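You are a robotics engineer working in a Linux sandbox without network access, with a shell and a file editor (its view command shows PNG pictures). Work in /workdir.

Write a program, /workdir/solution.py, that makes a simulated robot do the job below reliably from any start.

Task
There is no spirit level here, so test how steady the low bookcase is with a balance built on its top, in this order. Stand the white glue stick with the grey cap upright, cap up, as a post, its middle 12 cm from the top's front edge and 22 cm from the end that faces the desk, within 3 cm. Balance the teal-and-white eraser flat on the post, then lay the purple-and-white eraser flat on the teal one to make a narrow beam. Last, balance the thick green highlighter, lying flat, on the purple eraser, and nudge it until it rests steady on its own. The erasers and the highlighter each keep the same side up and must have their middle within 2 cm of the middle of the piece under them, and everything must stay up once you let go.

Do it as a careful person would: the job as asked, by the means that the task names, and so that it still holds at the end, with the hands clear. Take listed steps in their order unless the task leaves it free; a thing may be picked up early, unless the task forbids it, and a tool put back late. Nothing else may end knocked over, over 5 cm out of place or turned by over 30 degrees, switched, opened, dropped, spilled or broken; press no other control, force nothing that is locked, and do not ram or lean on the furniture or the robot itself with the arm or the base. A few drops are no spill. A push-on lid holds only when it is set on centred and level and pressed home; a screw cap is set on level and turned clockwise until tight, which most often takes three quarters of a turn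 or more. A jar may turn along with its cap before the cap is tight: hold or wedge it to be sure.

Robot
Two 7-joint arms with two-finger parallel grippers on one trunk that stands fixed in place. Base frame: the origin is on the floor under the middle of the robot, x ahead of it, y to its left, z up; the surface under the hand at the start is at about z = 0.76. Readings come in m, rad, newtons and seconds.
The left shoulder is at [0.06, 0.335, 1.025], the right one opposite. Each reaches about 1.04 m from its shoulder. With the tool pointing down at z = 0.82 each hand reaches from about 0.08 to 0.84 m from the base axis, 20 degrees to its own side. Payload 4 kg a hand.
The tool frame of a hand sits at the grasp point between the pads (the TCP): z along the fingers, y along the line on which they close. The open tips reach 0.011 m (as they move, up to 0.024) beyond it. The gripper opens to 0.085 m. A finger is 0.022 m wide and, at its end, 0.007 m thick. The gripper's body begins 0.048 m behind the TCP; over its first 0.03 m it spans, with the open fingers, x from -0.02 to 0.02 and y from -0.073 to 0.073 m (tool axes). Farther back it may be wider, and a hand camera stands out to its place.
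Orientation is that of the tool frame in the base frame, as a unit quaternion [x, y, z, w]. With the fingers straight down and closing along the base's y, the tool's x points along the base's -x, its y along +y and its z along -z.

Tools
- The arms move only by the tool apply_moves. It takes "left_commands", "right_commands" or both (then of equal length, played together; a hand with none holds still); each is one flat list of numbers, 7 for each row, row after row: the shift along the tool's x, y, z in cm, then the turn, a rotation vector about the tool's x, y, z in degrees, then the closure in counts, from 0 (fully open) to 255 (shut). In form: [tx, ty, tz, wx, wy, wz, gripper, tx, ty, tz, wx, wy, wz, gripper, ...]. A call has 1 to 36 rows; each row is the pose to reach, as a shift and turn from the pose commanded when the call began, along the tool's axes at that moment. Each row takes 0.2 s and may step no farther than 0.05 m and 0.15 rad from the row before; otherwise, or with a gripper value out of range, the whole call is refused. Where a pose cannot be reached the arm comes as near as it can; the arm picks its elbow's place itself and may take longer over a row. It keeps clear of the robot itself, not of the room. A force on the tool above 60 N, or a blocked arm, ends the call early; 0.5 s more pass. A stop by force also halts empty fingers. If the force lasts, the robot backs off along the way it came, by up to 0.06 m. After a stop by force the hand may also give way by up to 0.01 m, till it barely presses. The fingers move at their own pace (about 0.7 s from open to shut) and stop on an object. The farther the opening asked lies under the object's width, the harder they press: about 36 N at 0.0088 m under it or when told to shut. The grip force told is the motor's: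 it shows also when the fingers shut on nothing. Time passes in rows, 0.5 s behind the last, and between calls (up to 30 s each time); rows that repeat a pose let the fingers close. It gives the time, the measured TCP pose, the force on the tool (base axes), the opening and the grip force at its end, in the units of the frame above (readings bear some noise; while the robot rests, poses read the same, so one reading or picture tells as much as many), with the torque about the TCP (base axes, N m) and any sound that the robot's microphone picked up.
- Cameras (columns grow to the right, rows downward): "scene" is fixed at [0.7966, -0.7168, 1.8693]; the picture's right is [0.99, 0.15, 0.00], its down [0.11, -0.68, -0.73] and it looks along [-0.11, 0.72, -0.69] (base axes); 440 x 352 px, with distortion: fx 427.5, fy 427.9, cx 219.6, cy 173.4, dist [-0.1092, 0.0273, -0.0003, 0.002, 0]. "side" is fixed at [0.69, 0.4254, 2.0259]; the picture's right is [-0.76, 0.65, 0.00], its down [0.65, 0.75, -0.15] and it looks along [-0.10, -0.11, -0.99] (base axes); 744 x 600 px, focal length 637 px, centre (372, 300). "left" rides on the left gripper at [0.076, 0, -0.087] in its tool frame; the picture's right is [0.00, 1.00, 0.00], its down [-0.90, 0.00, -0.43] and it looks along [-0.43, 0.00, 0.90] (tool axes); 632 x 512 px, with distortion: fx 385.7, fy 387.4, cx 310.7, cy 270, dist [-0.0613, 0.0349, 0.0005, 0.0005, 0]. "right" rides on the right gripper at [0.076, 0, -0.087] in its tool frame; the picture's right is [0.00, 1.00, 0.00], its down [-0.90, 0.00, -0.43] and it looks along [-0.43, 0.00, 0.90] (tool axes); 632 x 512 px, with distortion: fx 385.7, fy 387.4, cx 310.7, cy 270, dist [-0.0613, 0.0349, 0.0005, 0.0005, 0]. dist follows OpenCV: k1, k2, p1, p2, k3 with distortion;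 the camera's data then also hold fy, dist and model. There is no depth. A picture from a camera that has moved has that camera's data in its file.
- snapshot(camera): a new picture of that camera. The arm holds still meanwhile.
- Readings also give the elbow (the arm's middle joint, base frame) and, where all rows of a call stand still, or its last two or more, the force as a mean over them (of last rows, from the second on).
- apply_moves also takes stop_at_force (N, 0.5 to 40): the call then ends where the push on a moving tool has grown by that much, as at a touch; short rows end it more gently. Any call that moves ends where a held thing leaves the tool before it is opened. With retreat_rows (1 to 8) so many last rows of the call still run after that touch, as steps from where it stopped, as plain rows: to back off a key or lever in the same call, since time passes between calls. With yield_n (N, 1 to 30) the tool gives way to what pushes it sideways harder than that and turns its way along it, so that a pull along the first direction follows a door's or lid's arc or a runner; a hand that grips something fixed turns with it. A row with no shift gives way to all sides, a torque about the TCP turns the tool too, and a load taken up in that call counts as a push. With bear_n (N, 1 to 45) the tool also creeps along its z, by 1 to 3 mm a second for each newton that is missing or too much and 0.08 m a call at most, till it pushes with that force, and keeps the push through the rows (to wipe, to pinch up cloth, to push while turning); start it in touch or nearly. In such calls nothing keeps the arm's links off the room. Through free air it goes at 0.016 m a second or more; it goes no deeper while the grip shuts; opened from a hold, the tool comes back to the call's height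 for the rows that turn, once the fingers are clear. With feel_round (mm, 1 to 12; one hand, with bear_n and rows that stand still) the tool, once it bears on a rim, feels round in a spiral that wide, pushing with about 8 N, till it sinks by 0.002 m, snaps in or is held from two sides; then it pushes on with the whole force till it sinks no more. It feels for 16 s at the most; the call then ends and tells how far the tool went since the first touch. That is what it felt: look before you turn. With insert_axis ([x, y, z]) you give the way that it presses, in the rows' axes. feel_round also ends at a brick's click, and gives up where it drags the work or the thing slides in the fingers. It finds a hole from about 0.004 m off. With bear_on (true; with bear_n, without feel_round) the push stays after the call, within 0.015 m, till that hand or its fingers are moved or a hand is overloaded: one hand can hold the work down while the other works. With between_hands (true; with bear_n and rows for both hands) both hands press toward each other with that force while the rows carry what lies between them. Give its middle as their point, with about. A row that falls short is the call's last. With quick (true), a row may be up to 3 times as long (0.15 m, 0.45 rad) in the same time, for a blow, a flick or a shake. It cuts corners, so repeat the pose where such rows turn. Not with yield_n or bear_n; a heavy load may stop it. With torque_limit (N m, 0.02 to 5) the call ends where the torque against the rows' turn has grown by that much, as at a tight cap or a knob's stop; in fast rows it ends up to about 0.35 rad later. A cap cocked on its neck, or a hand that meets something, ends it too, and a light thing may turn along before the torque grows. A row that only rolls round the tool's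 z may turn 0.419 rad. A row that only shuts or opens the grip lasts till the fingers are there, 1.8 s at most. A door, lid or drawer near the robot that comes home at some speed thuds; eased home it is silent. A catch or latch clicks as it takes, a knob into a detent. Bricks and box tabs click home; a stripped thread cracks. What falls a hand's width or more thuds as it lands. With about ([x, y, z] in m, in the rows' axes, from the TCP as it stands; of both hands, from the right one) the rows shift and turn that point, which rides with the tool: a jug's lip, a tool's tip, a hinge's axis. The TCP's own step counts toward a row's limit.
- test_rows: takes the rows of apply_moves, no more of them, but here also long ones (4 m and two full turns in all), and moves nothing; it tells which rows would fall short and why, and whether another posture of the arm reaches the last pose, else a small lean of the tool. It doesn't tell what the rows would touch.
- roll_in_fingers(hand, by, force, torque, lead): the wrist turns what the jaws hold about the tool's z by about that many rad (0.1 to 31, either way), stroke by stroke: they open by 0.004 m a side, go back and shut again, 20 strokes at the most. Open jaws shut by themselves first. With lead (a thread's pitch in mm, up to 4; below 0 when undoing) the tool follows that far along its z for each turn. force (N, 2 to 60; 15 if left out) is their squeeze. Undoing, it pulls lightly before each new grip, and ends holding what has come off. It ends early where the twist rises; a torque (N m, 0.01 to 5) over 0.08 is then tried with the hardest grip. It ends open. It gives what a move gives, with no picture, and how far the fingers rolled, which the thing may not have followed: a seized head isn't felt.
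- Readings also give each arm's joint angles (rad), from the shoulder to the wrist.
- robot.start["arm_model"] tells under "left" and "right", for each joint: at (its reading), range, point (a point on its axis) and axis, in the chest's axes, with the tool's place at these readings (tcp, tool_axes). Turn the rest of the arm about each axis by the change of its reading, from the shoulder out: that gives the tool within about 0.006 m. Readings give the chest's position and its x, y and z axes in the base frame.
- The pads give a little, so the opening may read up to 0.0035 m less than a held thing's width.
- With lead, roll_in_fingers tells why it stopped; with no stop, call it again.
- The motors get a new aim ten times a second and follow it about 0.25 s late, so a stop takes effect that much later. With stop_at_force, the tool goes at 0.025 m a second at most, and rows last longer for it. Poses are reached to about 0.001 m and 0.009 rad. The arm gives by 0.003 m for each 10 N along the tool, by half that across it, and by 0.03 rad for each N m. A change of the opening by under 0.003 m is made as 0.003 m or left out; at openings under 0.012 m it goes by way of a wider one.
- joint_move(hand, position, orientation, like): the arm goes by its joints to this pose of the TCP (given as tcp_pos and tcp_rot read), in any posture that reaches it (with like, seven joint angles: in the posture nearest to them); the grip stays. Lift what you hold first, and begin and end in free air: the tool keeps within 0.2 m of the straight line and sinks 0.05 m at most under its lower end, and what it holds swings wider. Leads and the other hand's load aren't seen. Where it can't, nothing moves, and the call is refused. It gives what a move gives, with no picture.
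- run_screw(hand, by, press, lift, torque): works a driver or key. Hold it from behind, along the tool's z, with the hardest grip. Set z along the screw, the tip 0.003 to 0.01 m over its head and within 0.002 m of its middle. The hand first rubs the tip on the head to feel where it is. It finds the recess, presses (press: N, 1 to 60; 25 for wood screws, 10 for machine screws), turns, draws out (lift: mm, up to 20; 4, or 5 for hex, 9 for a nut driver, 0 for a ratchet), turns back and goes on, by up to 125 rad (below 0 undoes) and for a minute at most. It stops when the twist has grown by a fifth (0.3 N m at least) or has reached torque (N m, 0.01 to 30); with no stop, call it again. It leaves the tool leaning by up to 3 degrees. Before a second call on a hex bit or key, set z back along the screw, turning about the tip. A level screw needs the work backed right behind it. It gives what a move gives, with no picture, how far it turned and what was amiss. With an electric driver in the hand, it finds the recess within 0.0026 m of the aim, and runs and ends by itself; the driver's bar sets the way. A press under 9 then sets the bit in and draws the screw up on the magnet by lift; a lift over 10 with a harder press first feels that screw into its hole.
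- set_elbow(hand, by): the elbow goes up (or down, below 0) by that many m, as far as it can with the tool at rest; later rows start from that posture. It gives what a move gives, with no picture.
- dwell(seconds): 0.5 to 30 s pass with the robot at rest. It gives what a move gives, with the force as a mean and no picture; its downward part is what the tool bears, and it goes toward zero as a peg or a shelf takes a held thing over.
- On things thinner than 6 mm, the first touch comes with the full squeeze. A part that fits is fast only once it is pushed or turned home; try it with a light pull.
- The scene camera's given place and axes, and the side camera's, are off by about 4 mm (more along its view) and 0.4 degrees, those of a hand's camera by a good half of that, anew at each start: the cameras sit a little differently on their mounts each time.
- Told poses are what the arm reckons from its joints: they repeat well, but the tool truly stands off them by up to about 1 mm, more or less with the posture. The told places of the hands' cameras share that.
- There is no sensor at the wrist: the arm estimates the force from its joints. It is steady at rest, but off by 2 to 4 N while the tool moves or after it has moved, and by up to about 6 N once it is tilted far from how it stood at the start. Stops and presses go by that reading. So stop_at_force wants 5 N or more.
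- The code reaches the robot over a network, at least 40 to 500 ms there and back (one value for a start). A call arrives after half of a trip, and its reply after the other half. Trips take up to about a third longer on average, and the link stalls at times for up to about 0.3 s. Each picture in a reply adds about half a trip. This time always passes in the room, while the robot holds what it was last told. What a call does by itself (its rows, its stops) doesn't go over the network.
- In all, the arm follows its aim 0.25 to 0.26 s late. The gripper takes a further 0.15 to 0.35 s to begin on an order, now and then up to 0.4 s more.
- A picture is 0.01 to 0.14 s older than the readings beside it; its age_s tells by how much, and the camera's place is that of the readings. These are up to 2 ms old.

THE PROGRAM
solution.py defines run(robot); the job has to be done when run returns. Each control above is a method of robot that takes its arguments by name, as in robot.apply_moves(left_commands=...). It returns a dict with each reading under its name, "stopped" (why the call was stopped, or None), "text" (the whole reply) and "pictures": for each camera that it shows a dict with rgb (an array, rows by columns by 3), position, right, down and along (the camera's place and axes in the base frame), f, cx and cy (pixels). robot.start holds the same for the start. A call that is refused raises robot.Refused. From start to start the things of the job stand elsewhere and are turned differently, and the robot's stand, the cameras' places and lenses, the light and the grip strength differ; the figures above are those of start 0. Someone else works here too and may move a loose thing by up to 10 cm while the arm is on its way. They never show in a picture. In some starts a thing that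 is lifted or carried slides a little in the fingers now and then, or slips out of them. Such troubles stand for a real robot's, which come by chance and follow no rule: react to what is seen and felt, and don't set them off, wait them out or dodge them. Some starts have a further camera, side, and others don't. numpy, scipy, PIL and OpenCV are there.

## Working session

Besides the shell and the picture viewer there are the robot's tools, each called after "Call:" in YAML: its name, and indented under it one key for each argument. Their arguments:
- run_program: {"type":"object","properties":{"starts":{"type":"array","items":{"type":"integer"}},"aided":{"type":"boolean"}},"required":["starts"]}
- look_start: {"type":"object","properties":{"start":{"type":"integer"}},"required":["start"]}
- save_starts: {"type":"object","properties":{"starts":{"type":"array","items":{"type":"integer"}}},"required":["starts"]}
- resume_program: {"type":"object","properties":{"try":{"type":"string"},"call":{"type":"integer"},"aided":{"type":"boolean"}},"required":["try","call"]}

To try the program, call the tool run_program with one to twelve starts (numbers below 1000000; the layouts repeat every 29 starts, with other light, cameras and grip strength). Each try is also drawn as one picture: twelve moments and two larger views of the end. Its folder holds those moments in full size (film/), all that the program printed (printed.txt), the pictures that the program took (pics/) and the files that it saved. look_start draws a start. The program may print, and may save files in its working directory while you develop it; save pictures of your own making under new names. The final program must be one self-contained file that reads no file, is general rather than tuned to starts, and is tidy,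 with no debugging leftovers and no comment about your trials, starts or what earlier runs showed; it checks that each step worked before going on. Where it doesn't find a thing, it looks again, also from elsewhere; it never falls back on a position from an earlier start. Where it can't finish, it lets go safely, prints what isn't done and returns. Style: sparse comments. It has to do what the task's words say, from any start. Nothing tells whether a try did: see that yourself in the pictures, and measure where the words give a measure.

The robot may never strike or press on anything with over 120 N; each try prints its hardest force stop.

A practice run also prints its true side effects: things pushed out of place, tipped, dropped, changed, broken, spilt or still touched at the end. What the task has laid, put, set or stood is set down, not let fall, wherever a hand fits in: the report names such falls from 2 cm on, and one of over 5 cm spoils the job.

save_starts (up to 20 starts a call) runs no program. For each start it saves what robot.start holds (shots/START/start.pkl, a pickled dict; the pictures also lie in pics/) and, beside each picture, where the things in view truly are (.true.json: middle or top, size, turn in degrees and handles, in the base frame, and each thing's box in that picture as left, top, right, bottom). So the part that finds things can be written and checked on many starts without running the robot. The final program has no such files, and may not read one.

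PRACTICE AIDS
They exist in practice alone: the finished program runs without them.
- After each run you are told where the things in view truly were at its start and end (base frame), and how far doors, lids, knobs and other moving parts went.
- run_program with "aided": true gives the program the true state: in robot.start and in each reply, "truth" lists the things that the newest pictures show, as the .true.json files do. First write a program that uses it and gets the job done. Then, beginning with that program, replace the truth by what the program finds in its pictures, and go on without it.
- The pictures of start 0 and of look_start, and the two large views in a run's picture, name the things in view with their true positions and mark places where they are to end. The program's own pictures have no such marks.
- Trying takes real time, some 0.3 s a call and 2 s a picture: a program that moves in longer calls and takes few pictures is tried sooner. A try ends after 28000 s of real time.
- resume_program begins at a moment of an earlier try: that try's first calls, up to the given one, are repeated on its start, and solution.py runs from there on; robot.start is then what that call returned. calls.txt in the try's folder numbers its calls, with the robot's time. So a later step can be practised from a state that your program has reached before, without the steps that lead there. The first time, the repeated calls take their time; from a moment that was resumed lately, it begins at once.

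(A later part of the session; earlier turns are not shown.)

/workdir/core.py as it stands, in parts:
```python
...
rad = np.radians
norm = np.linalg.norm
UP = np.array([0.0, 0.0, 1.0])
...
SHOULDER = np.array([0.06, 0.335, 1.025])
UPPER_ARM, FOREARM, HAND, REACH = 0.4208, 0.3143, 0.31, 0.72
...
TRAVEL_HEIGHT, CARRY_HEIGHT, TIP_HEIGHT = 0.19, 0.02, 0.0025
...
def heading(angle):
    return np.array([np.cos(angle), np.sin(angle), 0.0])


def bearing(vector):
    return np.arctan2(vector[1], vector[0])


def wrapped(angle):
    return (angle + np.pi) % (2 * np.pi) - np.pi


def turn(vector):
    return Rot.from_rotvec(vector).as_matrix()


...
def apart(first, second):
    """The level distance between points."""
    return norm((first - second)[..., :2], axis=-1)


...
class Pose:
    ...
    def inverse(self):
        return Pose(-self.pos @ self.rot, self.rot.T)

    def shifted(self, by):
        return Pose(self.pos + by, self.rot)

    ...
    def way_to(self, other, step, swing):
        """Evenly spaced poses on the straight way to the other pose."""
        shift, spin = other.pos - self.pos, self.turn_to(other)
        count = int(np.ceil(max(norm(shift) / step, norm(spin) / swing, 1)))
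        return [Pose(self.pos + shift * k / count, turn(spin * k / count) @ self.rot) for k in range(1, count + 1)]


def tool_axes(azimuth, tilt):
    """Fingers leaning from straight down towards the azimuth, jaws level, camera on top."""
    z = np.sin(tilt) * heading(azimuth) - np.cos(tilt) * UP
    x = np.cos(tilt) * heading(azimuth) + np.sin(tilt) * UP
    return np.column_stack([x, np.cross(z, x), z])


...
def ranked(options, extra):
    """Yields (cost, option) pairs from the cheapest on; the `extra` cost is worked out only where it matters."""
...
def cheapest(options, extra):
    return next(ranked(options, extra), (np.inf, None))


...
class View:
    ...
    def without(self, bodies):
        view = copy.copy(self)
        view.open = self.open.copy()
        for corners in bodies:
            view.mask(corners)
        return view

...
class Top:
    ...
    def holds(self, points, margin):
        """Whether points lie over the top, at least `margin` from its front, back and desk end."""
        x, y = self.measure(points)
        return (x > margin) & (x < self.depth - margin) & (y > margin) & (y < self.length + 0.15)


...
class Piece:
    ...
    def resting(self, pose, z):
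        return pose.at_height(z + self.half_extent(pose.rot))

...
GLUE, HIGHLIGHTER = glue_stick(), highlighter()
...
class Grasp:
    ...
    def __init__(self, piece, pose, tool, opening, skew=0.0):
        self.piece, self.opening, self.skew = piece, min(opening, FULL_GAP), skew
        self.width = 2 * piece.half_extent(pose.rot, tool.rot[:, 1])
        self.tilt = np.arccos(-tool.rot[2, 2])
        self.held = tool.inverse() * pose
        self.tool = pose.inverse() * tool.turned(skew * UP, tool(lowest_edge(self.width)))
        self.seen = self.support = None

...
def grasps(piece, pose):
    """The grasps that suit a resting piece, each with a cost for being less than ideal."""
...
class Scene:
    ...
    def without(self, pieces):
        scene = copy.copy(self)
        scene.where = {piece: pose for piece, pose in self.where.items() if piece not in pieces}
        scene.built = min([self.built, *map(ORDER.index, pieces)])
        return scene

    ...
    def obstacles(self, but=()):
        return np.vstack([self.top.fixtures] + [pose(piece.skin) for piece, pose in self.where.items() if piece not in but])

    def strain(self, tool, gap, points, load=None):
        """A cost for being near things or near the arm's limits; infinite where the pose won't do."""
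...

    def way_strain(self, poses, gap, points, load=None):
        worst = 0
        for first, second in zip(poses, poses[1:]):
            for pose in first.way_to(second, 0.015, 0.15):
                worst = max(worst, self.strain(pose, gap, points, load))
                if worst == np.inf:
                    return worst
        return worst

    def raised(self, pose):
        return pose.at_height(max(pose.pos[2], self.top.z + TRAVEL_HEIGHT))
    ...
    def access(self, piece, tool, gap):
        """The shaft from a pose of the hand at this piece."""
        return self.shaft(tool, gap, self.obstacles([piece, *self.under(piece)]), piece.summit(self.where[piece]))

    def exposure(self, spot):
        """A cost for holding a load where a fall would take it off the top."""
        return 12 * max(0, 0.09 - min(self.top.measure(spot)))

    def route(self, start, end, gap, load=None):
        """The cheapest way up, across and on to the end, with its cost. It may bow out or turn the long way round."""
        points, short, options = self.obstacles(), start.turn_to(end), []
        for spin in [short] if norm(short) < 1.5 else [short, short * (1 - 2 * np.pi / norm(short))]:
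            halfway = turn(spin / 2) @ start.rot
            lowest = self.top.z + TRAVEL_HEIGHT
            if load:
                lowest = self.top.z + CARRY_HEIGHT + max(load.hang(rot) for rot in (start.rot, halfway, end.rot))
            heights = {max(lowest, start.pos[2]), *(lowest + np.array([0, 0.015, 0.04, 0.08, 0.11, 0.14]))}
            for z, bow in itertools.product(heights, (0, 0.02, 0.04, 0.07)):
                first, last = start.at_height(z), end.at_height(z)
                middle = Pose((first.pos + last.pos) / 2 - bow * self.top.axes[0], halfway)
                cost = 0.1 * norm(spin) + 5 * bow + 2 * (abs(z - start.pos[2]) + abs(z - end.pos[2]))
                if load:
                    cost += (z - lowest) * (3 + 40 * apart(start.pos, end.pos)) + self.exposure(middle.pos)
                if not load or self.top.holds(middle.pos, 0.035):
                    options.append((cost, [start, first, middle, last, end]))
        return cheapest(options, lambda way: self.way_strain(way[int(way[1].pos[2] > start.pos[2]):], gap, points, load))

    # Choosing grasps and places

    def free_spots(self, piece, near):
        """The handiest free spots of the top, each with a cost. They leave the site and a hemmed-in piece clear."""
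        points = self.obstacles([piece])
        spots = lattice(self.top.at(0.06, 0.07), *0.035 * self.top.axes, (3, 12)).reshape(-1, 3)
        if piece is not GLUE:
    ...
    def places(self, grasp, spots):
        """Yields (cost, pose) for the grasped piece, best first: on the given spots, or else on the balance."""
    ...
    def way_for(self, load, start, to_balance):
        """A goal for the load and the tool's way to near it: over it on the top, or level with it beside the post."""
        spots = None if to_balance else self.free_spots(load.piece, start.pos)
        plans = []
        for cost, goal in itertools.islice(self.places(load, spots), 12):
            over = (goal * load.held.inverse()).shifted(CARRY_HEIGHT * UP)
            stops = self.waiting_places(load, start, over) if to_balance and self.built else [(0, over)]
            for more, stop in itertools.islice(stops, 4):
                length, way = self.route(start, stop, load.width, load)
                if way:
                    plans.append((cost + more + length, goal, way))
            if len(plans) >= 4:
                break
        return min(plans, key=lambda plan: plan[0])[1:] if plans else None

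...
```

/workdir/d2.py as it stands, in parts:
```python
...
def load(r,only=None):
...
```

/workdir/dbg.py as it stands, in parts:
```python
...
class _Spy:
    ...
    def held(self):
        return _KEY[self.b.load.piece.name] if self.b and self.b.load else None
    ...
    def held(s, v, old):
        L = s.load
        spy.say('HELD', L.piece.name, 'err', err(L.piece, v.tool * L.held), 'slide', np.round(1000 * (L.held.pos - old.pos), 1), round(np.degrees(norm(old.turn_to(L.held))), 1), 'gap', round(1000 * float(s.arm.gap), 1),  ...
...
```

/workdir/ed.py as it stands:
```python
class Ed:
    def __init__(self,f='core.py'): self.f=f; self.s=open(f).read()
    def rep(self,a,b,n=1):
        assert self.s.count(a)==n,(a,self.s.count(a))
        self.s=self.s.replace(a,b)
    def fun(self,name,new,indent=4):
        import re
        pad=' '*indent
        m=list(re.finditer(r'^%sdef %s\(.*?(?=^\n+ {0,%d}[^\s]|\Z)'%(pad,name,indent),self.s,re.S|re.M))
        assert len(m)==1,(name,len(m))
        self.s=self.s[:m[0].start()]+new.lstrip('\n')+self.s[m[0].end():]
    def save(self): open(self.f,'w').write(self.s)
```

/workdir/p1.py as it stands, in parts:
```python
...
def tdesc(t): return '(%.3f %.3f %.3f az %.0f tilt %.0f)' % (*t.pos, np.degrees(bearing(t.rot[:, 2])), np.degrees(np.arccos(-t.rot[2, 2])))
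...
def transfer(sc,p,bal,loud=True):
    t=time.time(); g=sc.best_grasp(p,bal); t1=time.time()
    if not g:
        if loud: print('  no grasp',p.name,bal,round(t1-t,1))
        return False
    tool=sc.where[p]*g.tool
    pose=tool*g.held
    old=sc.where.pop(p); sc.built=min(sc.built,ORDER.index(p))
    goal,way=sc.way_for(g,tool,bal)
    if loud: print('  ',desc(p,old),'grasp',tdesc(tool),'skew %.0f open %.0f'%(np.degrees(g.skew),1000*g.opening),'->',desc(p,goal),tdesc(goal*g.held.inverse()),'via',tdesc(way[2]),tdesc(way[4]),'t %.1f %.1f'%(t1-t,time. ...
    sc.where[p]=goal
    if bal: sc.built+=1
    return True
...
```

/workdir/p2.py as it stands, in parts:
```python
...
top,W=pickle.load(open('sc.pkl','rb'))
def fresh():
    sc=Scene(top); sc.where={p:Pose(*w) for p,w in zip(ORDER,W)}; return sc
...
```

Call:
run_program:
  starts: [16,17,20,21,22,23,24,26,27,28]
  aided: true

```text
start 16: the program ran to its end; ended at 638 s after 254 calls; force stops 0; side effects: glue stick tipped; picture: runs/016_start16/film.png
truly, at the start (base frame, m): glue stick middle [0.93, 0.258, 0.948], turned -83.0 degrees; low bookcase top top [0.838, 0.37, 0.9], turned -90.0 degrees; eraser middle [0.73, 0.38, 0.906], turned -90.0 degrees; eraser middle [0.74, 0.03, 0.906], turned 0.0 degrees; highlighter middle [0.78, 0.1, 0.908], turned 0.0 degrees; mug middle [0.53, -0.2, 0.807], turned -50.0 degrees
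truly, at the end (base frame, m): glue stick middle [0.736, 0.225, 0.912], turned -30.0 degrees; low bookcase top top [0.838, 0.37, 0.9], turned -90.0 degrees; eraser middle [0.73, 0.38, 0.906], turned -90.0 degrees; eraser middle [0.74, 0.03, 0.906], turned 0.0 degrees; highlighter middle [0.78, 0.1, 0.908], turned 0.0 degrees; desk fan vanes middle [0.803, 0.58, 1.165], turned to 0.0 degrees (shut 0.0, open 180.0)
truly, parts that move: desk fan vanes turns from 0 (shut) to 180 (open) degrees: 0 at the start, 0 to 0 on the way, 0 at the end; desk fan speed dial turns from 0 (shut) to 120 (open) degrees: 0 at the start, 0 to 0 on the way, 0 at the end
[49 82s] STAGED 16
Setback: there is no room to take the glue stick.
Setback: there is no room to take the glue stick.
Setback: there is no room to take the glue stick.
Setback: there is no room to take the glue stick.
Setback: there is no room to take the glue stick.
Setback: there is no room to take the glue stick.
Setback: there is no room to take the glue stick.
Setback: there is no room to take the glue stick.
Setback: there is no room to take the glue stick.
Not done: the glue stick is not in its place.
Not done: the teal eraser is not in its place.
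Not done: the purple eraser is not in its place.
Not done: the highlighter is not in its place.
[254 638s] END cpu 433

start 17: the program ran to its end; ended at 255 s after 86 calls; force stops 0; side effects: glue stick tipped; picture: runs/016_start17/film.png
truly, at the start (base frame, m): glue stick middle [0.771, 0.353, 0.948], turned -38.0 degrees; low bookcase top top [0.838, 0.37, 0.9], turned -90.0 degrees; eraser middle [0.73, 0.38, 0.906], turned -90.0 degrees; eraser middle [0.74, 0.03, 0.906], turned 0.0 degrees; highlighter middle [0.78, 0.1, 0.908], turned 0.0 degrees; mug middle [0.53, -0.2, 0.807], turned -50.0 degrees
truly, at the end (base frame, m): glue stick middle [0.812, 0.254, 0.913], turned -14.0 degrees; low bookcase top top [0.838, 0.37, 0.9], turned -90.0 degrees; eraser middle [0.73, 0.38, 0.906], turned -90.0 degrees; eraser middle [0.74, 0.03, 0.906], turned 0.0 degrees; highlighter middle [0.78, 0.1, 0.908], turned 0.0 degrees; desk fan vanes middle [0.803, 0.58, 1.165], turned to 0.0 degrees (shut 0.0, open 180.0)
truly, parts that move: desk fan vanes turns from 0 (shut) to 180 (open) degrees: 0 at the start, 0 to 0 on the way, 0 at the end; desk fan speed dial turns from 0 (shut) to 120 (open) degrees: 0 at the start, 0 to 0 on the way, 0 at the end
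[49 84s] STAGED 17
Setback: there is no room to take the glue stick.
Setback: there is no room to take the glue stick.
Setback: there is no room to take the glue stick.
Setback: there is no room to take the glue stick.
Setback: there is no room to take the glue stick.
Setback: there is no room to take the glue stick.
Setback: there is no room to take the glue stick.
Setback: there is no room to take the glue stick.
Not done: the glue stick is not in its place.
Not done: the teal eraser is not in its place.
Not done: the purple eraser is not in its place.
Not done: the highlighter is not in its place.
[86 254s] END cpu 143

start 20: the program crashed; ended at 18 s after 10 calls; force stops 0; side effects: none; picture: runs/016_start20/film.png
truly, at the start (base frame, m): glue stick middle [0.879, 0.107, 0.948], turned 38.0 degrees; low bookcase top top [0.838, 0.37, 0.9], turned -90.0 degrees; eraser middle [0.73, 0.38, 0.906], turned -90.0 degrees; eraser middle [0.74, 0.03, 0.906], turned 0.0 degrees; highlighter middle [0.78, 0.1, 0.908], turned 0.0 degrees; mug middle [0.53, -0.2, 0.807], turned -50.0 degrees; code slip middle [0.51, -0.325, 0.761], its own corners [[0.457, -0.355, 0.76], [0.556, -0.365, 0.76], [0.563, -0.296, 0.76], [0.464, -0.285, 0.76]], 100% lying open
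truly, at the end (base frame, m): glue stick middle [0.879, 0.107, 0.948], turned 38.0 degrees; low bookcase top top [0.838, 0.37, 0.9], turned -90.0 degrees; eraser middle [0.73, 0.38, 0.906], turned -90.0 degrees; eraser middle [0.74, 0.03, 0.906], turned 0.0 degrees; highlighter middle [0.78, 0.1, 0.908], turned 0.0 degrees; desk lamp plug middle [0.988, 0.05, 1.03], turned -90.0 degrees
truly, parts that move: desk fan vanes turns from 0 (shut) to 180 (open) degrees: 0 at the start, 0 to 0 on the way, 0 at the end; desk fan speed dial turns from 0 (shut) to 120 (open) degrees: 0 at the start, 0 to 0 on the way, 0 at the end
[10 18s] END cpu 5
Traceback (most recent call last):
  File "solution.py", line 1651, in run
    def run(robot): _dbg_run(robot, main)
                    ~~~~~~~~^^^^^^^^^^^^^
  File "solution.py", line 1590, in run
    try: (main or _run)(spy)
         ~~~~~~~~~~~~~~^^^^^
  File "solution.py", line 1645, in main
    k = int(np.argmin(norm(np.array(_G) - b.scene.where[GLUE].pos[:2], axis=1)))
                                          ~~~~~~~~~~~~~^^^^^^
KeyError: <<run_path>.Piece object at 0x7f3350228d70>

start 21: the program ran to its end; ended at 409 s after 320 calls; force stops 0; side effects: none; picture: runs/016_start21/film.png
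truly, at the start (base frame, m): glue stick middle [0.906, 0.131, 0.948], turned 89.0 degrees; low bookcase top top [0.838, 0.37, 0.9], turned -90.0 degrees; eraser middle [0.73, 0.38, 0.906], turned -90.0 degrees; eraser middle [0.74, 0.03, 0.906], turned 0.0 degrees; highlighter middle [0.78, 0.1, 0.908], turned 0.0 degrees; mug middle [0.53, -0.2, 0.807], turned -50.0 degrees; code slip middle [0.51, -0.325, 0.761], its own corners [[0.457, -0.355, 0.76], [0.556, -0.365, 0.76], [0.563, -0.296, 0.76], [0.464, -0.285, 0.76]], 100% lying open
truly, at the end (base frame, m): glue stick middle [0.797, 0.201, 0.948], turned 58.0 degrees; low bookcase top top [0.838, 0.37, 0.9], turned -90.0 degrees; eraser middle [0.798, 0.202, 1.003], turned -56.0 degrees; eraser middle [0.797, 0.201, 1.014], turned -56.0 degrees; highlighter middle [0.798, 0.202, 1.028], turned 33.0 degrees; desk fan vanes middle [0.803, 0.58, 1.165], turned to 0.0 degrees (shut 0.0, open 180.0)
truly, parts that move: desk fan vanes turns from 0 (shut) to 180 (open) degrees: 0 at the start, 0 to 0 on the way, 0 at the end; desk fan speed dial turns from 0 (shut) to 120 (open) degrees: 0 at the start, 0 to 0 on the way, 0 at the end; desk lamp switch slides from 0 (shut) to 2 (open) mm: -0 at the start, -0 to -0 on the way, -0 at the end
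[107 152s] STAGED 21
The glue stick stands 11.9 cm from the front edge and 22.0 cm from the desk end.
The teal eraser lies 1 mm off the middle of the piece below.
The purple eraser lies 1 mm off the middle of the piece below.
The highlighter lies 1 mm off the middle of the piece below.
[320 409s] END cpu 37

start 22: the program ran to its end; ended at 509 s after 414 calls; force stops 0; side effects: none; picture: runs/016_start22/film.png
truly, at the start (base frame, m): glue stick middle [0.813, 0.294, 0.948], turned 173.0 degrees; low bookcase top top [0.838, 0.37, 0.9], turned -90.0 degrees; eraser middle [0.73, 0.38, 0.906], turned -90.0 degrees; eraser middle [0.74, 0.03, 0.906], turned 0.0 degrees; highlighter middle [0.78, 0.1, 0.908], turned 0.0 degrees; mug middle [0.53, -0.2, 0.807], turned -50.0 degrees; desk fan vanes middle [0.803, 0.58, 1.165], turned to 0.0 degrees (shut 0.0, open 180.0); desk fan speed dial middle [0.775, 0.58, 0.947], turned to 0.0 degrees (shut 0.0, open 120.0); desk fan middle [0.845, 0.58, 1.099], turned -90.0 degrees
truly, at the end (base frame, m): glue stick middle [0.799, 0.2, 0.948], turned 177.0 degrees; low bookcase top top [0.838, 0.37, 0.9], turned -90.0 degrees; eraser middle [0.8, 0.199, 1.003], turned -56.0 degrees; eraser middle [0.799, 0.2, 1.014], turned 124.0 degrees; highlighter middle [0.8, 0.2, 1.028], turned 34.0 degrees; desk fan vanes middle [0.803, 0.58, 1.165], turned to 0.0 degrees (shut 0.0, open 180.0)
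truly, parts that move: desk fan vanes turns from 0 (shut) to 180 (open) degrees: 0 at the start, 0 to 0 on the way, 0 at the end; desk fan speed dial turns from 0 (shut) to 120 (open) degrees: 0 at the start, 0 to 0 on the way, 0 at the end; desk lamp switch slides from 0 (shut) to 2 (open) mm: -0 at the start, -0 to -0 on the way, -0 at the end
Setback: the teal eraser is not where it was.
[149 192s] STAGED 22
The glue stick stands 12.1 cm from the front edge and 22.0 cm from the desk end.
The teal eraser lies 1 mm off the middle of the piece below.
The purple eraser lies 2 mm off the middle of the piece below.
The highlighter lies 1 mm off the middle of the piece below.
[414 509s] END cpu 33

start 23: the program ran to its end; ended at 453 s after 365 calls; force stops 0; side effects: none; picture: runs/016_start23/film.png
truly, at the start (base frame, m): glue stick middle [0.94, 0.113, 0.948], turned -162.0 degrees; low bookcase top top [0.838, 0.37, 0.9], turned -90.0 degrees; eraser middle [0.73, 0.38, 0.906], turned -90.0 degrees; eraser middle [0.74, 0.03, 0.906], turned 0.0 degrees; highlighter middle [0.78, 0.1, 0.908], turned 0.0 degrees; mug middle [0.53, -0.2, 0.807], turned -50.0 degrees
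truly, at the end (base frame, m): glue stick middle [0.798, 0.202, 0.948], turned -177.0 degrees; low bookcase top top [0.838, 0.37, 0.9], turned -90.0 degrees; eraser middle [0.798, 0.202, 1.003], turned -55.0 degrees; eraser middle [0.798, 0.202, 1.014], turned -55.0 degrees; highlighter middle [0.798, 0.201, 1.028], turned 34.0 degrees; desk fan vanes middle [0.803, 0.58, 1.165], turned to 0.0 degrees (shut 0.0, open 180.0)
truly, parts that move: desk fan vanes turns from 0 (shut) to 180 (open) degrees: 0 at the start, 0 to 0 on the way, 0 at the end; desk fan speed dial turns from 0 (shut) to 120 (open) degrees: 0 at the start, 0 to 0 on the way, 0 at the end; desk lamp switch slides from 0 (shut) to 2 (open) mm: -0 at the start, -0 to -0 on the way, -0 at the end
[58 90s] STAGED 23
The glue stick stands 12.1 cm from the front edge and 22.1 cm from the desk end.
The teal eraser lies 0 mm off the middle of the piece below.
The purple eraser lies 1 mm off the middle of the piece below.
The highlighter lies 0 mm off the middle of the piece below.
[365 453s] END cpu 29

start 24: the program ran to its end; ended at 658 s after 291 calls; force stops 0; side effects: eraser tipped; glue stick tipped; eraser tipped; picture: runs/016_start24/film.png
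truly, at the start (base frame, m): glue stick middle [0.912, 0.241, 0.948], turned 14.0 degrees; low bookcase top top [0.838, 0.37, 0.9], turned -90.0 degrees; eraser middle [0.73, 0.38, 0.906], turned -90.0 degrees; eraser middle [0.74, 0.03, 0.906], turned 0.0 degrees; highlighter middle [0.78, 0.1, 0.908], turned 0.0 degrees; mug middle [0.53, -0.2, 0.807], turned -50.0 degrees
truly, at the end (base frame, m): glue stick middle [0.74, 0.157, 0.912], turned 150.0 degrees; low bookcase top top [0.838, 0.37, 0.9], turned -90.0 degrees; eraser middle [0.877, 0.302, 0.906], turned -42.0 degrees; eraser middle [0.926, 0.375, 0.906], turned -29.0 degrees; highlighter middle [0.739, 0.331, 0.908], turned 149.0 degrees; desk fan vanes middle [0.803, 0.58, 1.165], turned to 0.0 degrees (shut 0.0, open 180.0)
truly, parts that move: desk fan vanes turns from 0 (shut) to 180 (open) degrees: 0 at the start, 0 to 0 on the way, 0 at the end; desk fan speed dial turns from 0 (shut) to 120 (open) degrees: 0 at the start, 0 to 0 on the way, 0 at the end; desk lamp switch slides from 0 (shut) to 2 (open) mm: -0 at the start, -0 to -0 on the way, -0 at the end
[184 269s] STAGED 24
Setback: there is no room to take the glue stick.
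Setback: there is no room to take the glue stick.
Setback: there is no room to take the glue stick.
Setback: there is no room to take the glue stick.
Setback: there is no room to take the glue stick.
Setback: there is no room to take the glue stick.
Setback: there is no room to take the glue stick.
Setback: there is no room to take the glue stick.
Not done: the glue stick is not in its place.
Not done: the teal eraser is not in its place.
Not done: the purple eraser is not in its place.
Not done: the highlighter is not in its place.
[291 658s] END cpu 431

start 26: the program ran to its end; ended at 1974 s after 1780 calls; force stops 0; side effects: none; picture: runs/016_start26/film.png
truly, at the start (base frame, m): glue stick middle [0.929, 0.186, 0.948], turned -103.0 degrees; low bookcase top top [0.838, 0.37, 0.9], turned -90.0 degrees; eraser middle [0.73, 0.38, 0.906], turned -90.0 degrees; eraser middle [0.74, 0.03, 0.906], turned 0.0 degrees; highlighter middle [0.78, 0.1, 0.908], turned 0.0 degrees; mug middle [0.53, -0.2, 0.807], turned -50.0 degrees
truly, at the end (base frame, m): glue stick middle [0.795, 0.201, 0.948], turned -60.0 degrees; low bookcase top top [0.838, 0.37, 0.9], turned -90.0 degrees; eraser middle [0.795, 0.2, 1.003], turned -55.0 degrees; eraser middle [0.794, 0.202, 1.014], turned 124.0 degrees; highlighter middle [0.736, 0.331, 0.909], turned 30.0 degrees; desk fan vanes middle [0.803, 0.58, 1.165], turned to 0.0 degrees (shut 0.0, open 180.0)
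truly, parts that move: desk fan vanes turns from 0 (shut) to 180 (open) degrees: 0 at the start, 0 to 0 on the way, 0 at the end; desk fan speed dial turns from 0 (shut) to 120 (open) degrees: 0 at the start, 0 to 0 on the way, 0 at the end; desk lamp switch slides from 0 (shut) to 2 (open) mm: -0 at the start, -0 to -0 on the way, -0 at the end
[124 146s] STAGED 26
The glue stick stands 11.9 cm from the front edge and 22.1 cm from the desk end.
The teal eraser lies 1 mm off the middle of the piece below.
The purple eraser lies 2 mm off the middle of the piece below.
Not done: the highlighter is not in its place.
[1780 1974s] END cpu 95

start 27: the program ran to its end; ended at 481 s after 299 calls; force stops 0; side effects: none; picture: runs/016_start27/film.png
truly, at the start (base frame, m): glue stick middle [0.889, 0.127, 0.948], turned 26.0 degrees; low bookcase top top [0.838, 0.37, 0.9], turned -90.0 degrees; eraser middle [0.73, 0.38, 0.906], turned -90.0 degrees; eraser middle [0.74, 0.03, 0.906], turned 0.0 degrees; highlighter middle [0.78, 0.1, 0.908], turned 0.0 degrees; mug middle [0.53, -0.2, 0.807], turned -50.0 degrees
truly, at the end (base frame, m): glue stick middle [0.797, 0.201, 0.948], turned 24.0 degrees; low bookcase top top [0.838, 0.37, 0.9], turned -90.0 degrees; eraser middle [0.796, 0.201, 1.003], turned -55.0 degrees; eraser middle [0.796, 0.2, 1.014], turned -55.0 degrees; highlighter middle [0.796, 0.201, 1.028], turned 35.0 degrees; desk fan vanes middle [0.803, 0.58, 1.165], turned to 0.0 degrees (shut 0.0, open 180.0)
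truly, parts that move: desk fan vanes turns from 0 (shut) to 180 (open) degrees: 0 at the start, 0 to 0 on the way, 0 at the end; desk fan speed dial turns from 0 (shut) to 120 (open) degrees: 0 at the start, 0 to 0 on the way, 0 at the end; desk lamp switch slides from 0 (shut) to 2 (open) mm: -0 at the start, -0 to -0 on the way, -0 at the end
Setback: the teal eraser slipped out of the fingers.
[186 304s] STAGED 27
The glue stick stands 12.0 cm from the front edge and 22.0 cm from the desk end.
The teal eraser lies 0 mm off the middle of the piece below.
The purple eraser lies 1 mm off the middle of the piece below.
The highlighter lies 1 mm off the middle of the piece below.
[299 480s] END cpu 20

start 28: the program ran to its end; ended at 369 s after 226 calls; force stops 0; side effects: none; picture: runs/016_start28/film.png
truly, at the start (base frame, m): glue stick middle [0.904, 0.113, 0.948], turned 30.0 degrees; low bookcase top top [0.838, 0.37, 0.9], turned -90.0 degrees; eraser middle [0.73, 0.38, 0.906], turned -90.0 degrees; eraser middle [0.74, 0.03, 0.906], turned 0.0 degrees; highlighter middle [0.78, 0.1, 0.908], turned 0.0 degrees; mug middle [0.53, -0.2, 0.807], turned -50.0 degrees
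truly, at the end (base frame, m): glue stick middle [0.798, 0.201, 0.948], turned 0.0 degrees; low bookcase top top [0.838, 0.37, 0.9], turned -90.0 degrees; eraser middle [0.798, 0.202, 1.003], turned -55.0 degrees; eraser middle [0.798, 0.202, 1.014], turned -55.0 degrees; highlighter middle [0.798, 0.202, 1.028], turned 34.0 degrees; desk fan vanes middle [0.803, 0.58, 1.165], turned to 0.0 degrees (shut 0.0, open 180.0)
truly, parts that move: desk fan vanes turns from 0 (shut) to 180 (open) degrees: 0 at the start, 0 to 0 on the way, 0 at the end; desk fan speed dial turns from 0 (shut) to 120 (open) degrees: 0 at the start, 0 to 0 on the way, 0 at the end; desk lamp switch slides from 0 (shut) to 2 (open) mm: -0 at the start, -0 to -0 on the way, -0 at the end
Setback: the teal eraser slipped out of the fingers.
[68 127s] STAGED 28
Setback: the highlighter slipped out of the fingers.
The glue stick stands 12.0 cm from the front edge and 22.0 cm from the desk end.
The teal eraser lies 1 mm off the middle of the piece below.
The purple eraser lies 1 mm off the middle of the piece below.
The highlighter lies 1 mm off the middle of the piece below.
[226 369s] END cpu 18
```

```bash
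cd /workdir; for s in 16 17 24; do echo "== $s"; sed -n '/STAGED/,$p' runs/016_start$s/dbg.txt | grep -v -e HELD -e TOUCH | sed 's/ teal(.*cpu/ cpu/' | cut -c1-200 | head -22; done
```

```text
== 16
[49 82s] STAGED 16
[53 87s] LOOSE glue(0.846 0.216 0.911 yaw 17 up 90)[-1.1  0.5 -1.9] cpu 0.3
[53 87s] LOOSE glue(0.846 0.217 0.911 yaw 17 up 90)[-1.3  0.9 -1.9] cpu 0.0
[53 87s] REVIEW 0
[53 87s] STATE ('teal', [0.73, 0.38, 0.906], -90.0, 0) ('purple', [0.74, 0.03, 0.906], 0.0, 0) ('glue', [0.847, 0.216, 0.913], -74.0, 90) ('hl', [0.78, 0.1, 0.908], 0.0, 0)
[53 87s] GRASP glue stick True None None None cpu 1.3
[53 87s] GRASP glue stick False (0.837 0.214 0.927 az 17 tilt 40) 0 55 cpu 3.9
[55 95s] LOOSE glue(0.846 0.216 0.911 yaw 16 up 90)[-1.   0.2 -1.9] cpu 0.5
[57 98s] LOOSE glue(0.846 0.216 0.911 yaw 17 up 90)[-0.6 -0.2 -1.9] cpu 0.0
[60 101s] LOOSE glue(0.846 0.216 0.911 yaw 17 up 90)[-0.7  0.2 -1.9] cpu 0.0
[68 108s] TOP 0.8985 0.8996
[70 110s] GRIP glue(0.846 0.216 0.912 yaw 17 up 90) err [-0.7  0.6  0. ] sup 0.95 gap 24.8 J [ 0.4  0.9  0.3  1.1  0.2  0.6 -0.8]
[70 110s] WAY glue(0.736 0.226 0.912 yaw 60 up 90) (0.837 0.213 0.949 az 17 tilt 40) (0.784 0.215 0.949 az 38 tilt 40) (0.731 0.217 0.949 az 60 tilt 40) (0.731 0.217 0.949 az 60 tilt 40) cpu 0.1
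[90 132s] LETGO glue(0.736 0.226 0.912 yaw 60 up 90) J [ 0.8  0.7  0.7  1.   0.2  1.4 -1.4]
[94 138s] LOOSE glue(0.735 0.227 0.912 yaw 60 up 90)[-1.2  0.6  0.2] cpu 0.0
[94 138s] LOOSE glue(0.735 0.227 0.912 yaw 60 up 90)[-1.1  0.6  0.2] cpu 0.0
[94 138s] REVIEW 0
[94 138s] GRASP glue stick True None None None cpu 2.8
[94 138s] GRASP glue stick False (0.730 0.219 0.928 az 60 tilt 40) 0 55 cpu 5.3
[96 150s] LOOSE glue(0.735 0.227 0.912 yaw 60 up 90)[-1.1  0.6  0.2] cpu 0.0
[98 153s] LOOSE glue(0.736 0.226 0.912 yaw 60 up 90)[-0.4  0.3  0.2] cpu 0.0
[101 156s] LOOSE glue(0.736 0.226 0.912 yaw 60 up 90)[-0.2  0.4  0.2] cpu 0.0
== 17
[49 84s] STAGED 17
[53 89s] LOOSE glue(0.811 0.254 0.913 yaw 76 up 90)[-0.8 -0.   0.1] cpu 0.3
[53 89s] LOOSE glue(0.811 0.254 0.913 yaw 76 up 90)[-0.9  0.   0.1] cpu 0.0
[53 89s] REVIEW 0
[53 89s] STATE ('teal', [0.73, 0.38, 0.906], -90.0, 0) ('purple', [0.74, 0.03, 0.906], 0.0, 0) ('glue', [0.812, 0.254, 0.913], -14.0, 90) ('hl', [0.78, 0.1, 0.908], 0.0, 0)
[53 89s] GRASP glue stick True None None None cpu 0.4
[53 89s] GRASP glue stick False None None None cpu 2.6
[53 89s] GRASP glue stick False None None None cpu 2.7
[53 89s] GRASP glue stick False None None None cpu 2.7
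[53 89s] GRASP glue stick False None None None cpu 2.5
[53 89s] GRASP glue stick False None None None cpu 2.5
[53 89s] GRASP glue stick False None None None cpu 2.6
[53 89s] TROUBLE advance there is no room to take the glue stick
[57 109s] LOOSE glue(0.811 0.254 0.913 yaw 76 up 90)[-0.7 -0.   0.1] cpu 0.0
[57 109s] LOOSE glue(0.811 0.254 0.913 yaw 76 up 90)[-1.   0.1  0.1] cpu 0.0
[57 109s] REVIEW 0
[57 109s] GRASP glue stick True None None None cpu 0.4
[57 109s] GRASP glue stick False None None None cpu 2.5
[57 109s] GRASP glue stick False None None None cpu 2.7
[57 109s] GRASP glue stick False None None None cpu 2.9
[57 109s] GRASP glue stick False None None None cpu 2.6
[57 109s] GRASP glue stick False None None None cpu 2.6
== 24
[184 269s] STAGED 24
[188 274s] LOOSE glue(0.824 0.228 0.913 yaw 49 up 90)[ 0.1  0.8 -0.3] cpu 1.0
[188 274s] LOOSE glue(0.824 0.228 0.913 yaw 49 up 90)[-0.4  0.5 -0.3] cpu 0.0
[188 274s] REVIEW 0
[188 274s] STATE ('teal', [0.877, 0.302, 0.906], -42.0, 180) ('purple', [0.926, 0.375, 0.906], -29.0, 180) ('glue', [0.824, 0.227, 0.913], 140.0, 90) ('hl', [0.745, 0.248, 0.908], 120.0, 90)
[188 274s] GRASP highlighter False (0.740 0.257 0.929 az -60 tilt 40) 0 47 cpu 0.1
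[190 279s] LOOSE glue(0.823 0.229 0.913 yaw 49 up 90)[-0.5  1.8 -0.3] cpu 0.3
[192 282s] LOOSE glue(0.823 0.228 0.913 yaw 49 up 90)[-0.7  0.8 -0.3] cpu 0.5
[195 286s] LOOSE glue(0.823 0.228 0.913 yaw 49 up 90)[-0.7  0.7 -0.3] cpu 0.0
[197 290s] GRIP hl(0.745 0.248 0.909 yaw 121 up 180) err [0.1 0.1 0.8] sup 0.9 gap 15.6 J [-0.5  0.9 -0.7  1.2 -0.1  0.8  1.2]
[197 290s] WAY hl(0.738 0.331 0.909 yaw 150 up 180) (0.740 0.257 0.964 az -59 tilt 40) (0.734 0.297 0.964 az -45 tilt 40) (0.729 0.337 0.964 az -30 tilt 40) (0.729 0.337 0.949 az -30 tilt 40) cpu 0.1
[220 318s] LETGO hl(0.738 0.331 0.909 yaw 150 up 180) J [-0.5  0.6 -0.6  1.3 -0.2  0.8  0.7]
[224 323s] LOOSE glue(0.824 0.228 0.913 yaw 49 up 90)[-0.1  0.8 -0.3] cpu 0.6
[224 323s] LOOSE glue(0.824 0.227 0.913 yaw 49 up 90)[-0.5  0.3 -0.3] cpu 0.0
[224 323s] REVIEW 0
[224 323s] GRASP glue stick True None None None cpu 1.0
[224 323s] GRASP glue stick False (0.815 0.217 0.927 az 49 tilt 50) 0 55 cpu 4.0
[226 333s] LOOSE glue(0.825 0.227 0.913 yaw 49 up 90)[ 0.9  0.2 -0.3] cpu 0.0
[228 336s] LOOSE glue(0.825 0.227 0.913 yaw 49 up 90)[ 0.9 -0.4 -0.3] cpu 0.0
[231 340s] LOOSE glue(0.825 0.227 0.913 yaw 49 up 90)[ 1.3  0.1 -0.3] cpu 0.4
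[233 344s] GRIP glue(0.825 0.226 0.913 yaw 49 up 90) err [ 0.1 -1.2  0.6] sup 0.95 gap 24.8 J [ 0.7  1.1  0.7  0.8  0.3  1.  -1.4]
[233 344s] WAY glue(0.738 0.156 0.913 yaw 60 up 90) (0.816 0.216 0.948 az 49 tilt 50) (0.773 0.180 0.948 az 55 tilt 50) (0.731 0.145 0.948 az 60 tilt 50) (0.731 0.145 0.947 az 60 tilt 50) cpu 0.1
```

```bash
cd /workdir && python - <<'E'
from ed import Ed
e=Ed()
e.fun('tool_axes','''
def tool_axes(azimuth, tilt, roll=0.0):
    """Fingers leaning from straight down towards the azimuth; without roll the jaws are level, the camera on top."""
    z = np.sin(tilt) * heading(azimuth) - np.cos(tilt) * UP
    x = np.cos(tilt) * heading(azimuth) + np.sin(tilt) * UP
    axes = np.column_stack([x, heading(azimuth - np.pi / 2), z])
    return axes @ turn(roll * UP) if roll else axes


def tool_angles(rot):
    azimuth, tilt = bearing(rot[:, 2]), np.arccos(np.clip(-rot[2, 2], -1, 1))
    return np.array([azimuth, tilt, bearing(rot[:, 0] @ tool_axes(azimuth, tilt))])
''',0)
e.rep("self.tilt = np.arccos(-tool.rot[2, 2])","self.tilt = tool_angles(tool.rot)[1]")
e.fun('way_strain','''
    def way_strain(self, poses, gap, points, load=None):
        worst = 0
        between = (pose for first, second in zip(poses, poses[1:]) for pose in first.way_to(second, 0.015, 0.15)[:-1])
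        for pose in itertools.chain(poses[1:], between):
            worst = max(worst, self.strain(pose, gap, points, load))
            if worst == np.inf:
                break
        return worst
''')
e.fun('route','''
    def route(self, start, end, gap, load=None):
        """The cheapest way up, across and on to the end, with its cost.

        Midway it may bow out to the front and hold the hand steeper, and a half roll may go either way round."""
        points, angles, options = self.obstacles(), tool_angles(start.rot), []
        swing, lean, short = tool_angles(end.rot) - angles
        short = wrapped(short)
        rolls = [short] if abs(short) < 1.5 else [short, short - 2 * np.pi * np.sign(short)]
        shares = np.linspace(0, 1, 2 * len(rolls) + 1)
        arch = np.sin(np.pi * shares)
        for roll, dip in itertools.product(rolls, (0, 0.25)):
            rots = [tool_axes(*step) for step in angles + np.outer(shares, [swing, lean, roll]) - np.outer(arch, [0, dip, 0])]
            lowest = self.top.z + (CARRY_HEIGHT + max(map(load.hang, rots)) if load else TRAVEL_HEIGHT)
            heights = {max(lowest, start.pos[2]), *(lowest + np.array([0, 0.015, 0.04, 0.08, 0.11, 0.14]))}
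            for z, bow in itertools.product(heights, (0, 0.02, 0.04, 0.07)):
                line = start.pos + np.outer(shares, end.pos - start.pos) - np.outer(arch, bow * self.top.axes[0])
                middle = line[len(line) // 2]
                cost = 2 * dip + 5 * bow + 2 * (abs(z - start.pos[2]) + abs(z - end.pos[2]))
                if load:
                    cost += (z - lowest) * (3 + 40 * apart(start.pos, end.pos)) + self.exposure(middle)
                if not load or self.top.holds(middle, 0.035):
                    options.append((cost, [start, *(Pose([*p[:2], z], rot) for p, rot in zip(line, rots)), end]))
        return cheapest(options, lambda way: self.way_strain(way[int(way[1].pos[2] > start.pos[2]):], gap, points, load))
''')
e.rep("itertools.islice(self.places(load, spots), 12)","itertools.islice(self.places(load, spots), 30)")
e.save()
e=Ed('p1.py')
e.rep("tdesc(way[2]),tdesc(way[4])","tdesc(way[len(way)//2]),tdesc(way[-1])")
e.save()
E
python -c "
from core import *
R=tool_axes(.3,.7,2.); print(tool_angles(R), np.linalg.det(R), np.abs(np.cross(R[:,2],R[:,0])-R[:,1]).max())"
export OMP_NUM_THREADS=1; for a in "lie 0" "lie 1" "lie 2" "lie 3"; do echo "== $a"; timeout 100 python p2.py $a 2>&1 | grep -v -e "  teal" -e "  purple" -e "  hl" | head -5 | cut -c1-290; done
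```

```text
[0.3 0.7 2. ] 1.0000000000000002 2.7755575615628914e-17
== lie 0
== lie 1
  no grasp glue stick True 0.8
   glue(0.821 0.261 0.914 yaw 58 up 90) grasp (0.816 0.253 0.930 az 58 tilt 40) skew 0 open 55 -> glue(0.737 0.228 0.914 yaw 75 up 90) (0.734 0.219 0.930 az 75 tilt 40) via (0.775 0.236 0.950 az 66 tilt 40) (0.734 0.219 0.950 az 75 tilt 40) t 2.1 0.1
  no grasp glue stick True 13.6
   glue(0.737 0.228 0.914 yaw 75 up 90) grasp (0.736 0.234 0.931 az -77 tilt 33) skew 28 open 74 -> glue(0.737 0.228 0.950 yaw -103 up 0) (0.723 0.236 0.956 az -30 tilt 57) via (0.729 0.235 0.977 az -54 tilt 45) (0.723 0.236 0.976 az -30 tilt 57) t 3.2 0.2
   glue(0.737 0.228 0.950 yaw -103 up 0) grasp (0.734 0.229 0.957 az -24 tilt 40) skew 0 open 55 -> glue(0.797 0.203 0.950 yaw -108 up 0) (0.794 0.204 0.957 az -15 tilt 40) via (0.764 0.217 0.977 az -19 tilt 40) (0.794 0.204 0.977 az -15 tilt 40) t 0.2 0.0
== lie 2
== lie 3
   glue(0.757 0.171 0.914 yaw 174 up 90) grasp (0.748 0.173 0.930 az -6 tilt 40) skew 0 open 55 -> glue(0.797 0.203 0.950 yaw 70 up 0) (0.782 0.199 0.959 az 15 tilt 50) via (0.765 0.186 0.980 az 4 tilt 45) (0.782 0.199 0.979 az 15 tilt 50) t 0.2 0.1
4
```

```bash
cd /workdir && sed -n '/STAGED/,$p' runs/016_start26/dbg.txt | grep -e GRASP -e STROKE -e GRIP -e LETGO -e TROUBLE -e STATE -e MOVED | cut -c1-170 | head -40
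```

```text
[133 164s] STATE ('teal', [0.794, 0.201, 1.003], -55.0, 0) ('purple', [0.843, 0.23, 1.034], -56.0, 0) ('glue', [0.795, 0.2, 0.948], -63.0, 0) ('hl', [0.78, 0.1, 0.908], 0
[137 170s] GRASP purple eraser True None None None cpu 0.0
[137 170s] GRASP purple eraser False None None None cpu 0.0
[137 170s] GRASP purple eraser False None None None cpu 0.0
[137 170s] GRASP purple eraser False None None None cpu 0.0
[137 170s] GRASP purple eraser False (0.821 0.225 0.928 az -34 tilt 40) 0 52 cpu 0.1
[137 170s] GRASP teal eraser False (0.787 0.209 1.025 az -56 tilt 40) 0 52 cpu 0.4
[146 181s] GRIP teal(0.793 0.201 1.003 yaw -55 up 0) err None sup 0.95 gap 22.1 J [-0.1  0.8 -0.1  0.9 -0.6  1.1  1.2]
[171 206s] LETGO teal(0.735 0.365 0.905 yaw -15 up 0) J [-0.1  0.4  0.2  1.4 -0.6  0.8  0.8]
[175 211s] GRASP purple eraser False None None None cpu 0.0
[175 211s] GRASP purple eraser False None None None cpu 0.0
[175 211s] GRASP purple eraser False None None None cpu 0.0
[175 211s] GRASP purple eraser False (0.823 0.210 0.921 az 56 tilt 58) 0 85 cpu 1.5
[175 211s] GRASP glue stick False (0.791 0.201 0.955 az -10 tilt 40) 0 55 cpu 0.7
[184 227s] GRIP glue(0.795 0.200 0.948 yaw -161 up 0) err None sup 0.95 gap 24.5 J [ 0.3  0.7  0.3  1.4 -0.4  0.4  0.4]
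[207 250s] LETGO glue(0.736 0.050 0.948 yaw -176 up 0) J [ 0.7  0.6  0.5  1.2 -0.3  0.7  0. ]
[211 255s] GRASP purple eraser False (0.822 0.209 0.923 az 56 tilt 50) 0 85 cpu 1.7
[215 265s] GRASP purple eraser False (0.821 0.204 0.923 az 56 tilt 50) 0 85 cpu 1.4
[227 294s] MOVED teal [0.794, 0.201, 1.003] [0.735, 0.365, 0.906] -15.0 0 tcp [0.8205 0.2044 0.9222]
[227 294s] MOVED purple [0.843, 0.23, 1.034] [0.831, 0.22, 0.906] -34.0 180 tcp [0.8205 0.2044 0.9222]
[227 294s] MOVED glue [0.795, 0.2, 0.948] [0.736, 0.05, 0.948] -67.0 0 tcp [0.8205 0.2044 0.9222]
[228 294s] GRIP purple(0.831 0.220 0.906 yaw -34 up 180) err [-0.2 -0.3 -0.4] sup 0.77 gap 61.9 J [ 0.4  1.2 -0.3  0.5  1.2  1.4 -1.7]
[255 323s] LETGO purple(0.735 0.294 0.911 yaw 165 up 90) J [ 0.2  0.8 -0.6  0.8  1.1  1.8  1.3]
[259 330s] GRASP glue stick True (0.732 0.051 0.955 az -23 tilt 40) 0 55 cpu 0.1
[268 345s] GRIP glue(0.736 0.050 0.948 yaw 135 up 0) err [-0.  -0.4 -1. ] sup 0.95 gap 24.8 J [ 0.1  0.7 -0.6  1.4  0.9  0.5 -0.7]
[291 368s] LETGO glue(0.796 0.201 0.948 yaw -46 up 0) J [-0.2  0.7 -0.8  1.1  0.7  0.8 -0.3]
[295 371s] GRASP teal eraser True (0.725 0.368 0.928 az -15 tilt 40) 0 52 cpu 0.1
[304 382s] GRIP teal(0.735 0.365 0.906 yaw -15 up 0) err [-0.7 -0.  -0.1] sup 0.95 gap 22.1 J [-0.6  0.8 -0.8  1.6  0.7  0.3 -0.1]
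[331 407s] LETGO teal(0.795 0.200 1.002 yaw -55 up 0) J [-0.6  0.9 -1.3  1.   0.6  1.1  0.6]
[337 420s] GRASP purple eraser True None None None cpu 0.4
[337 420s] GRASP purple eraser False (0.727 0.297 0.929 az -15 tilt 33) 0 42 cpu 1.2
[346 432s] GRIP purple(0.734 0.295 0.911 yaw 165 up 90) err [-0.9  0.1 -0.4] sup 0.95 gap 11.6 J [-0.2  0.7 -0.3  1.5  0.1  0.4  0.2]
[367 454s] LETGO purple(0.735 0.329 0.911 yaw -135 up 90) J [ 0.5  0.7  0.5  1.   0.1  1.2 -0.9]
[371 459s] GRASP purple eraser True None None None cpu 0.4
[371 459s] GRASP purple eraser False (0.721 0.342 0.923 az -45 tilt 50) 0 85 cpu 2.5
[380 473s] GRIP purple(0.735 0.330 0.911 yaw -135 up 90) err [0.1 0.4 0.1] sup 0.65 gap 61.9 J [-0.8  0.9 -0.8  1.5 -0.3  0.5  1.4]
[407 500s] LETGO purple(0.735 0.329 0.905 yaw 120 up 0) J [-0.   0.5 -0.4  1.3  0.8  1.   2. ]
[411 507s] GRASP purple eraser True (0.728 0.327 0.924 az 31 tilt 40) 0 85 cpu 0.1
[420 517s] GRIP purple(0.735 0.330 0.905 yaw 120 up 0) err [ 0.1 -0.3 -0.6] sup 0.95 gap 61.9 J [ 0.5  0.7  0.5  1.6  0.4  0.4 -1. ]
[447 542s] LETGO purple(0.795 0.201 1.014 yaw 125 up 0) J [ 0.7  0.6  0.5  1.1  0.3  1.  -1. ]
```

```bash
cd /workdir && cat > p4.py <<'E'
from p3 import *
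sc=fresh(); sc.where[GLUE]=GLUE.resting(Pose([0.737,0.228,0],turn(rad(75)*UP)),top.z); pose=sc.where[GLUE]
def wrist(tool):
    line = tool([0, 0, -HAND]) - SHOULDER; reach = norm(line)
    slope = np.arcsin(line[2] / reach) - np.arccos(min(1,(reach**2 + FOREARM**2 - UPPER_ARM**2) / (2 * reach * FOREARM)))
    w = tool_axes(bearing(line), np.pi / 2 + slope).T @ tool.rot
    return np.array([reach,bearing(-w[:,2]),np.arccos(w[2,2]),bearing(w[2])])
gs=[g for c,g in ranked(list(grasps(GLUE,pose)),lambda g: sc.access(GLUE,pose*g.tool,g.opening)[0]) if next(sc.places(g,None),None)][:3]
for g in gs[:2]:
    st=pose*g.held.inverse(); print('grasp',tdesc(st),wrist(st))
    for c,goal in itertools.islice(sc.places(g,None),6):
        t=goal*g.held.inverse(); print('   ',round(c,2),tdesc(t),np.degrees(tool_angles(t.rot)),wrist(t), sc.without([GLUE]).route(st,t.shifted(0.02*UP),g.width,g)[0])
E
timeout 300 python p4.py; sed -n '/STAGED/,$p' runs/016_start26/dbg.txt | grep -e GRASP -e STROKE -e GRIP -e LETGO -e TROUBLE -e STATE -e MOVED | cut -c1-170 | sed -n '41,62p'
```

```text
grasp (0.739 0.234 0.931 az -105 tilt 33) [ 0.74 -0.58  1.95 -1.74]
    0.44 (0.783 0.211 0.956 az -30 tilt 57) [ -30.   57. -180.] [ 0.51 -1.83  0.46  0.96] inf
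    0.46 (0.781 0.199 0.956 az 15 tilt 57) [  15.   57. -180.] [ 0.52  1.66  0.55 -1.06] inf
    0.48 (0.785 0.215 0.956 az -45 tilt 57) [ -45.   57. -180.] [ 0.55 -1.42  0.73  1.17] inf
    0.5 (0.783 0.195 0.956 az 30 tilt 57) [  30.   57. -180.] [ 0.57  1.32  0.83 -1.21] inf
    0.64 (0.789 0.217 0.956 az -60 tilt 57) [-60.  57. 180.] [ 0.62 -1.17  1.03  1.27] inf
    0.82 (0.780 0.203 0.956 az -0 tilt 57) [  -0.   57. -180.] [ 0.49  2.31  0.32 -0.65] inf
grasp (0.739 0.237 0.930 az -105 tilt 40) [ 0.75 -0.7   1.97 -1.75]
    0.08 (0.782 0.199 0.959 az 15 tilt 50) [  15.   50. -180.] [ 0.55  1.23  0.51 -1.5 ] inf
    0.09 (0.786 0.214 0.959 az -45 tilt 50) [ -45.   50. -180.] [ 0.58 -1.12  0.71  1.48] inf
    0.11 (0.783 0.195 0.959 az 30 tilt 50) [  30.   50. -180.] [ 0.59  1.07  0.82 -1.47] inf
    0.12 (0.783 0.211 0.959 az -30 tilt 50) [ -30.   50. -180.] [ 0.53 -1.3   0.4   1.52] inf
    0.16 (0.789 0.217 0.959 az -60 tilt 50) [-60.  50. 180.] [ 0.63 -0.99  1.02  1.46] inf
    0.34 (0.786 0.192 0.959 az 45 tilt 50) [  45.   50. -180.] [ 0.65  0.95  1.14 -1.46] inf
[451 547s] GRASP highlighter True (0.769 0.100 0.928 az -0 tilt 40) 0 47 cpu 0.1
[460 557s] GRIP hl(0.780 0.100 0.909 yaw -0 up 6) err [-0.1 -0.5 -0.4] sup 0.9 gap 15.6 J [ 0.6  0.8  0.3  1.4  0.2  0.4 -0.6]
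[490 587s] LETGO hl(0.795 0.201 1.028 yaw 35 up 6) J [ 0.6  0.8  0.5  0.8  0.1  1.2 -0.9]
[494 592s] GRASP highlighter True None None None cpu 0.1
[494 592s] STROKE None [-0.0055  0.0078  0.    ]
[494 592s] GRASP highlighter False (0.786 0.196 1.049 az 35 tilt 40) 0 47 cpu 0.3
[496 595s] GRASP highlighter False (0.786 0.195 1.049 az 35 tilt 40) 0 47 cpu 0.3
[505 603s] GRIP hl(0.795 0.201 1.028 yaw 35 up 2) err [-0.  -0.3  0.3] sup 0.95 gap 15.6 J [ 0.7  0.8  0.6  0.9  0.1  1.1 -0.9]
[530 629s] LETGO hl(0.736 0.330 0.908 yaw 30 up 2) J [ 0.6  0.5  0.6  1.3  0.1  0.8 -0.7]
[534 634s] GRASP highlighter True (0.726 0.326 0.928 az 30 tilt 40) 0 47 cpu 0.2
[543 645s] GRIP hl(0.736 0.330 0.908 yaw 30 up 2) err [-0.1 -0.4 -0.9] sup 0.92 gap 15.6 J [ 0.6  0.7  0.6  1.6  0.1  0.4 -0.8]
[572 674s] LETGO hl(0.795 0.202 1.028 yaw 35 up 2) J [ 0.6  0.8  0.7  0.8  0.   1.2 -0.9]
[576 678s] GRASP highlighter True None None None cpu 0.1
[576 678s] STROKE None [-0.0055  0.0078  0.    ]
[576 678s] GRASP highlighter False (0.787 0.197 1.049 az 35 tilt 40) 0 47 cpu 0.3
[578 682s] GRASP highlighter False (0.787 0.195 1.049 az 35 tilt 40) 0 47 cpu 0.3
[587 690s] GRIP hl(0.796 0.201 1.028 yaw 35 up 2) err [ 0.4 -0.5  0.2] sup 0.95 gap 15.6 J [ 0.7  0.9  0.8  0.9 -0.1  1.1 -0.9]
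[611 715s] LETGO hl(0.735 0.329 0.908 yaw 30 up 2) J [ 0.6  0.6  0.8  1.3  0.   0.8 -0.6]
[615 720s] GRASP highlighter True (0.725 0.325 0.928 az 30 tilt 40) 0 47 cpu 0.2
[624 730s] GRIP hl(0.735 0.329 0.908 yaw 30 up 2) err [-0.6 -0.  -1.2] sup 0.82 gap 15.6 J [ 0.6  0.7  0.7  1.6 -0.1  0.4 -0.7]
[653 759s] LETGO hl(0.794 0.200 1.028 yaw 35 up 2) J [ 0.7  0.9  0.8  0.8 -0.1  1.2 -0.8]
[657 764s] GRASP highlighter True None None None cpu 0.1
```

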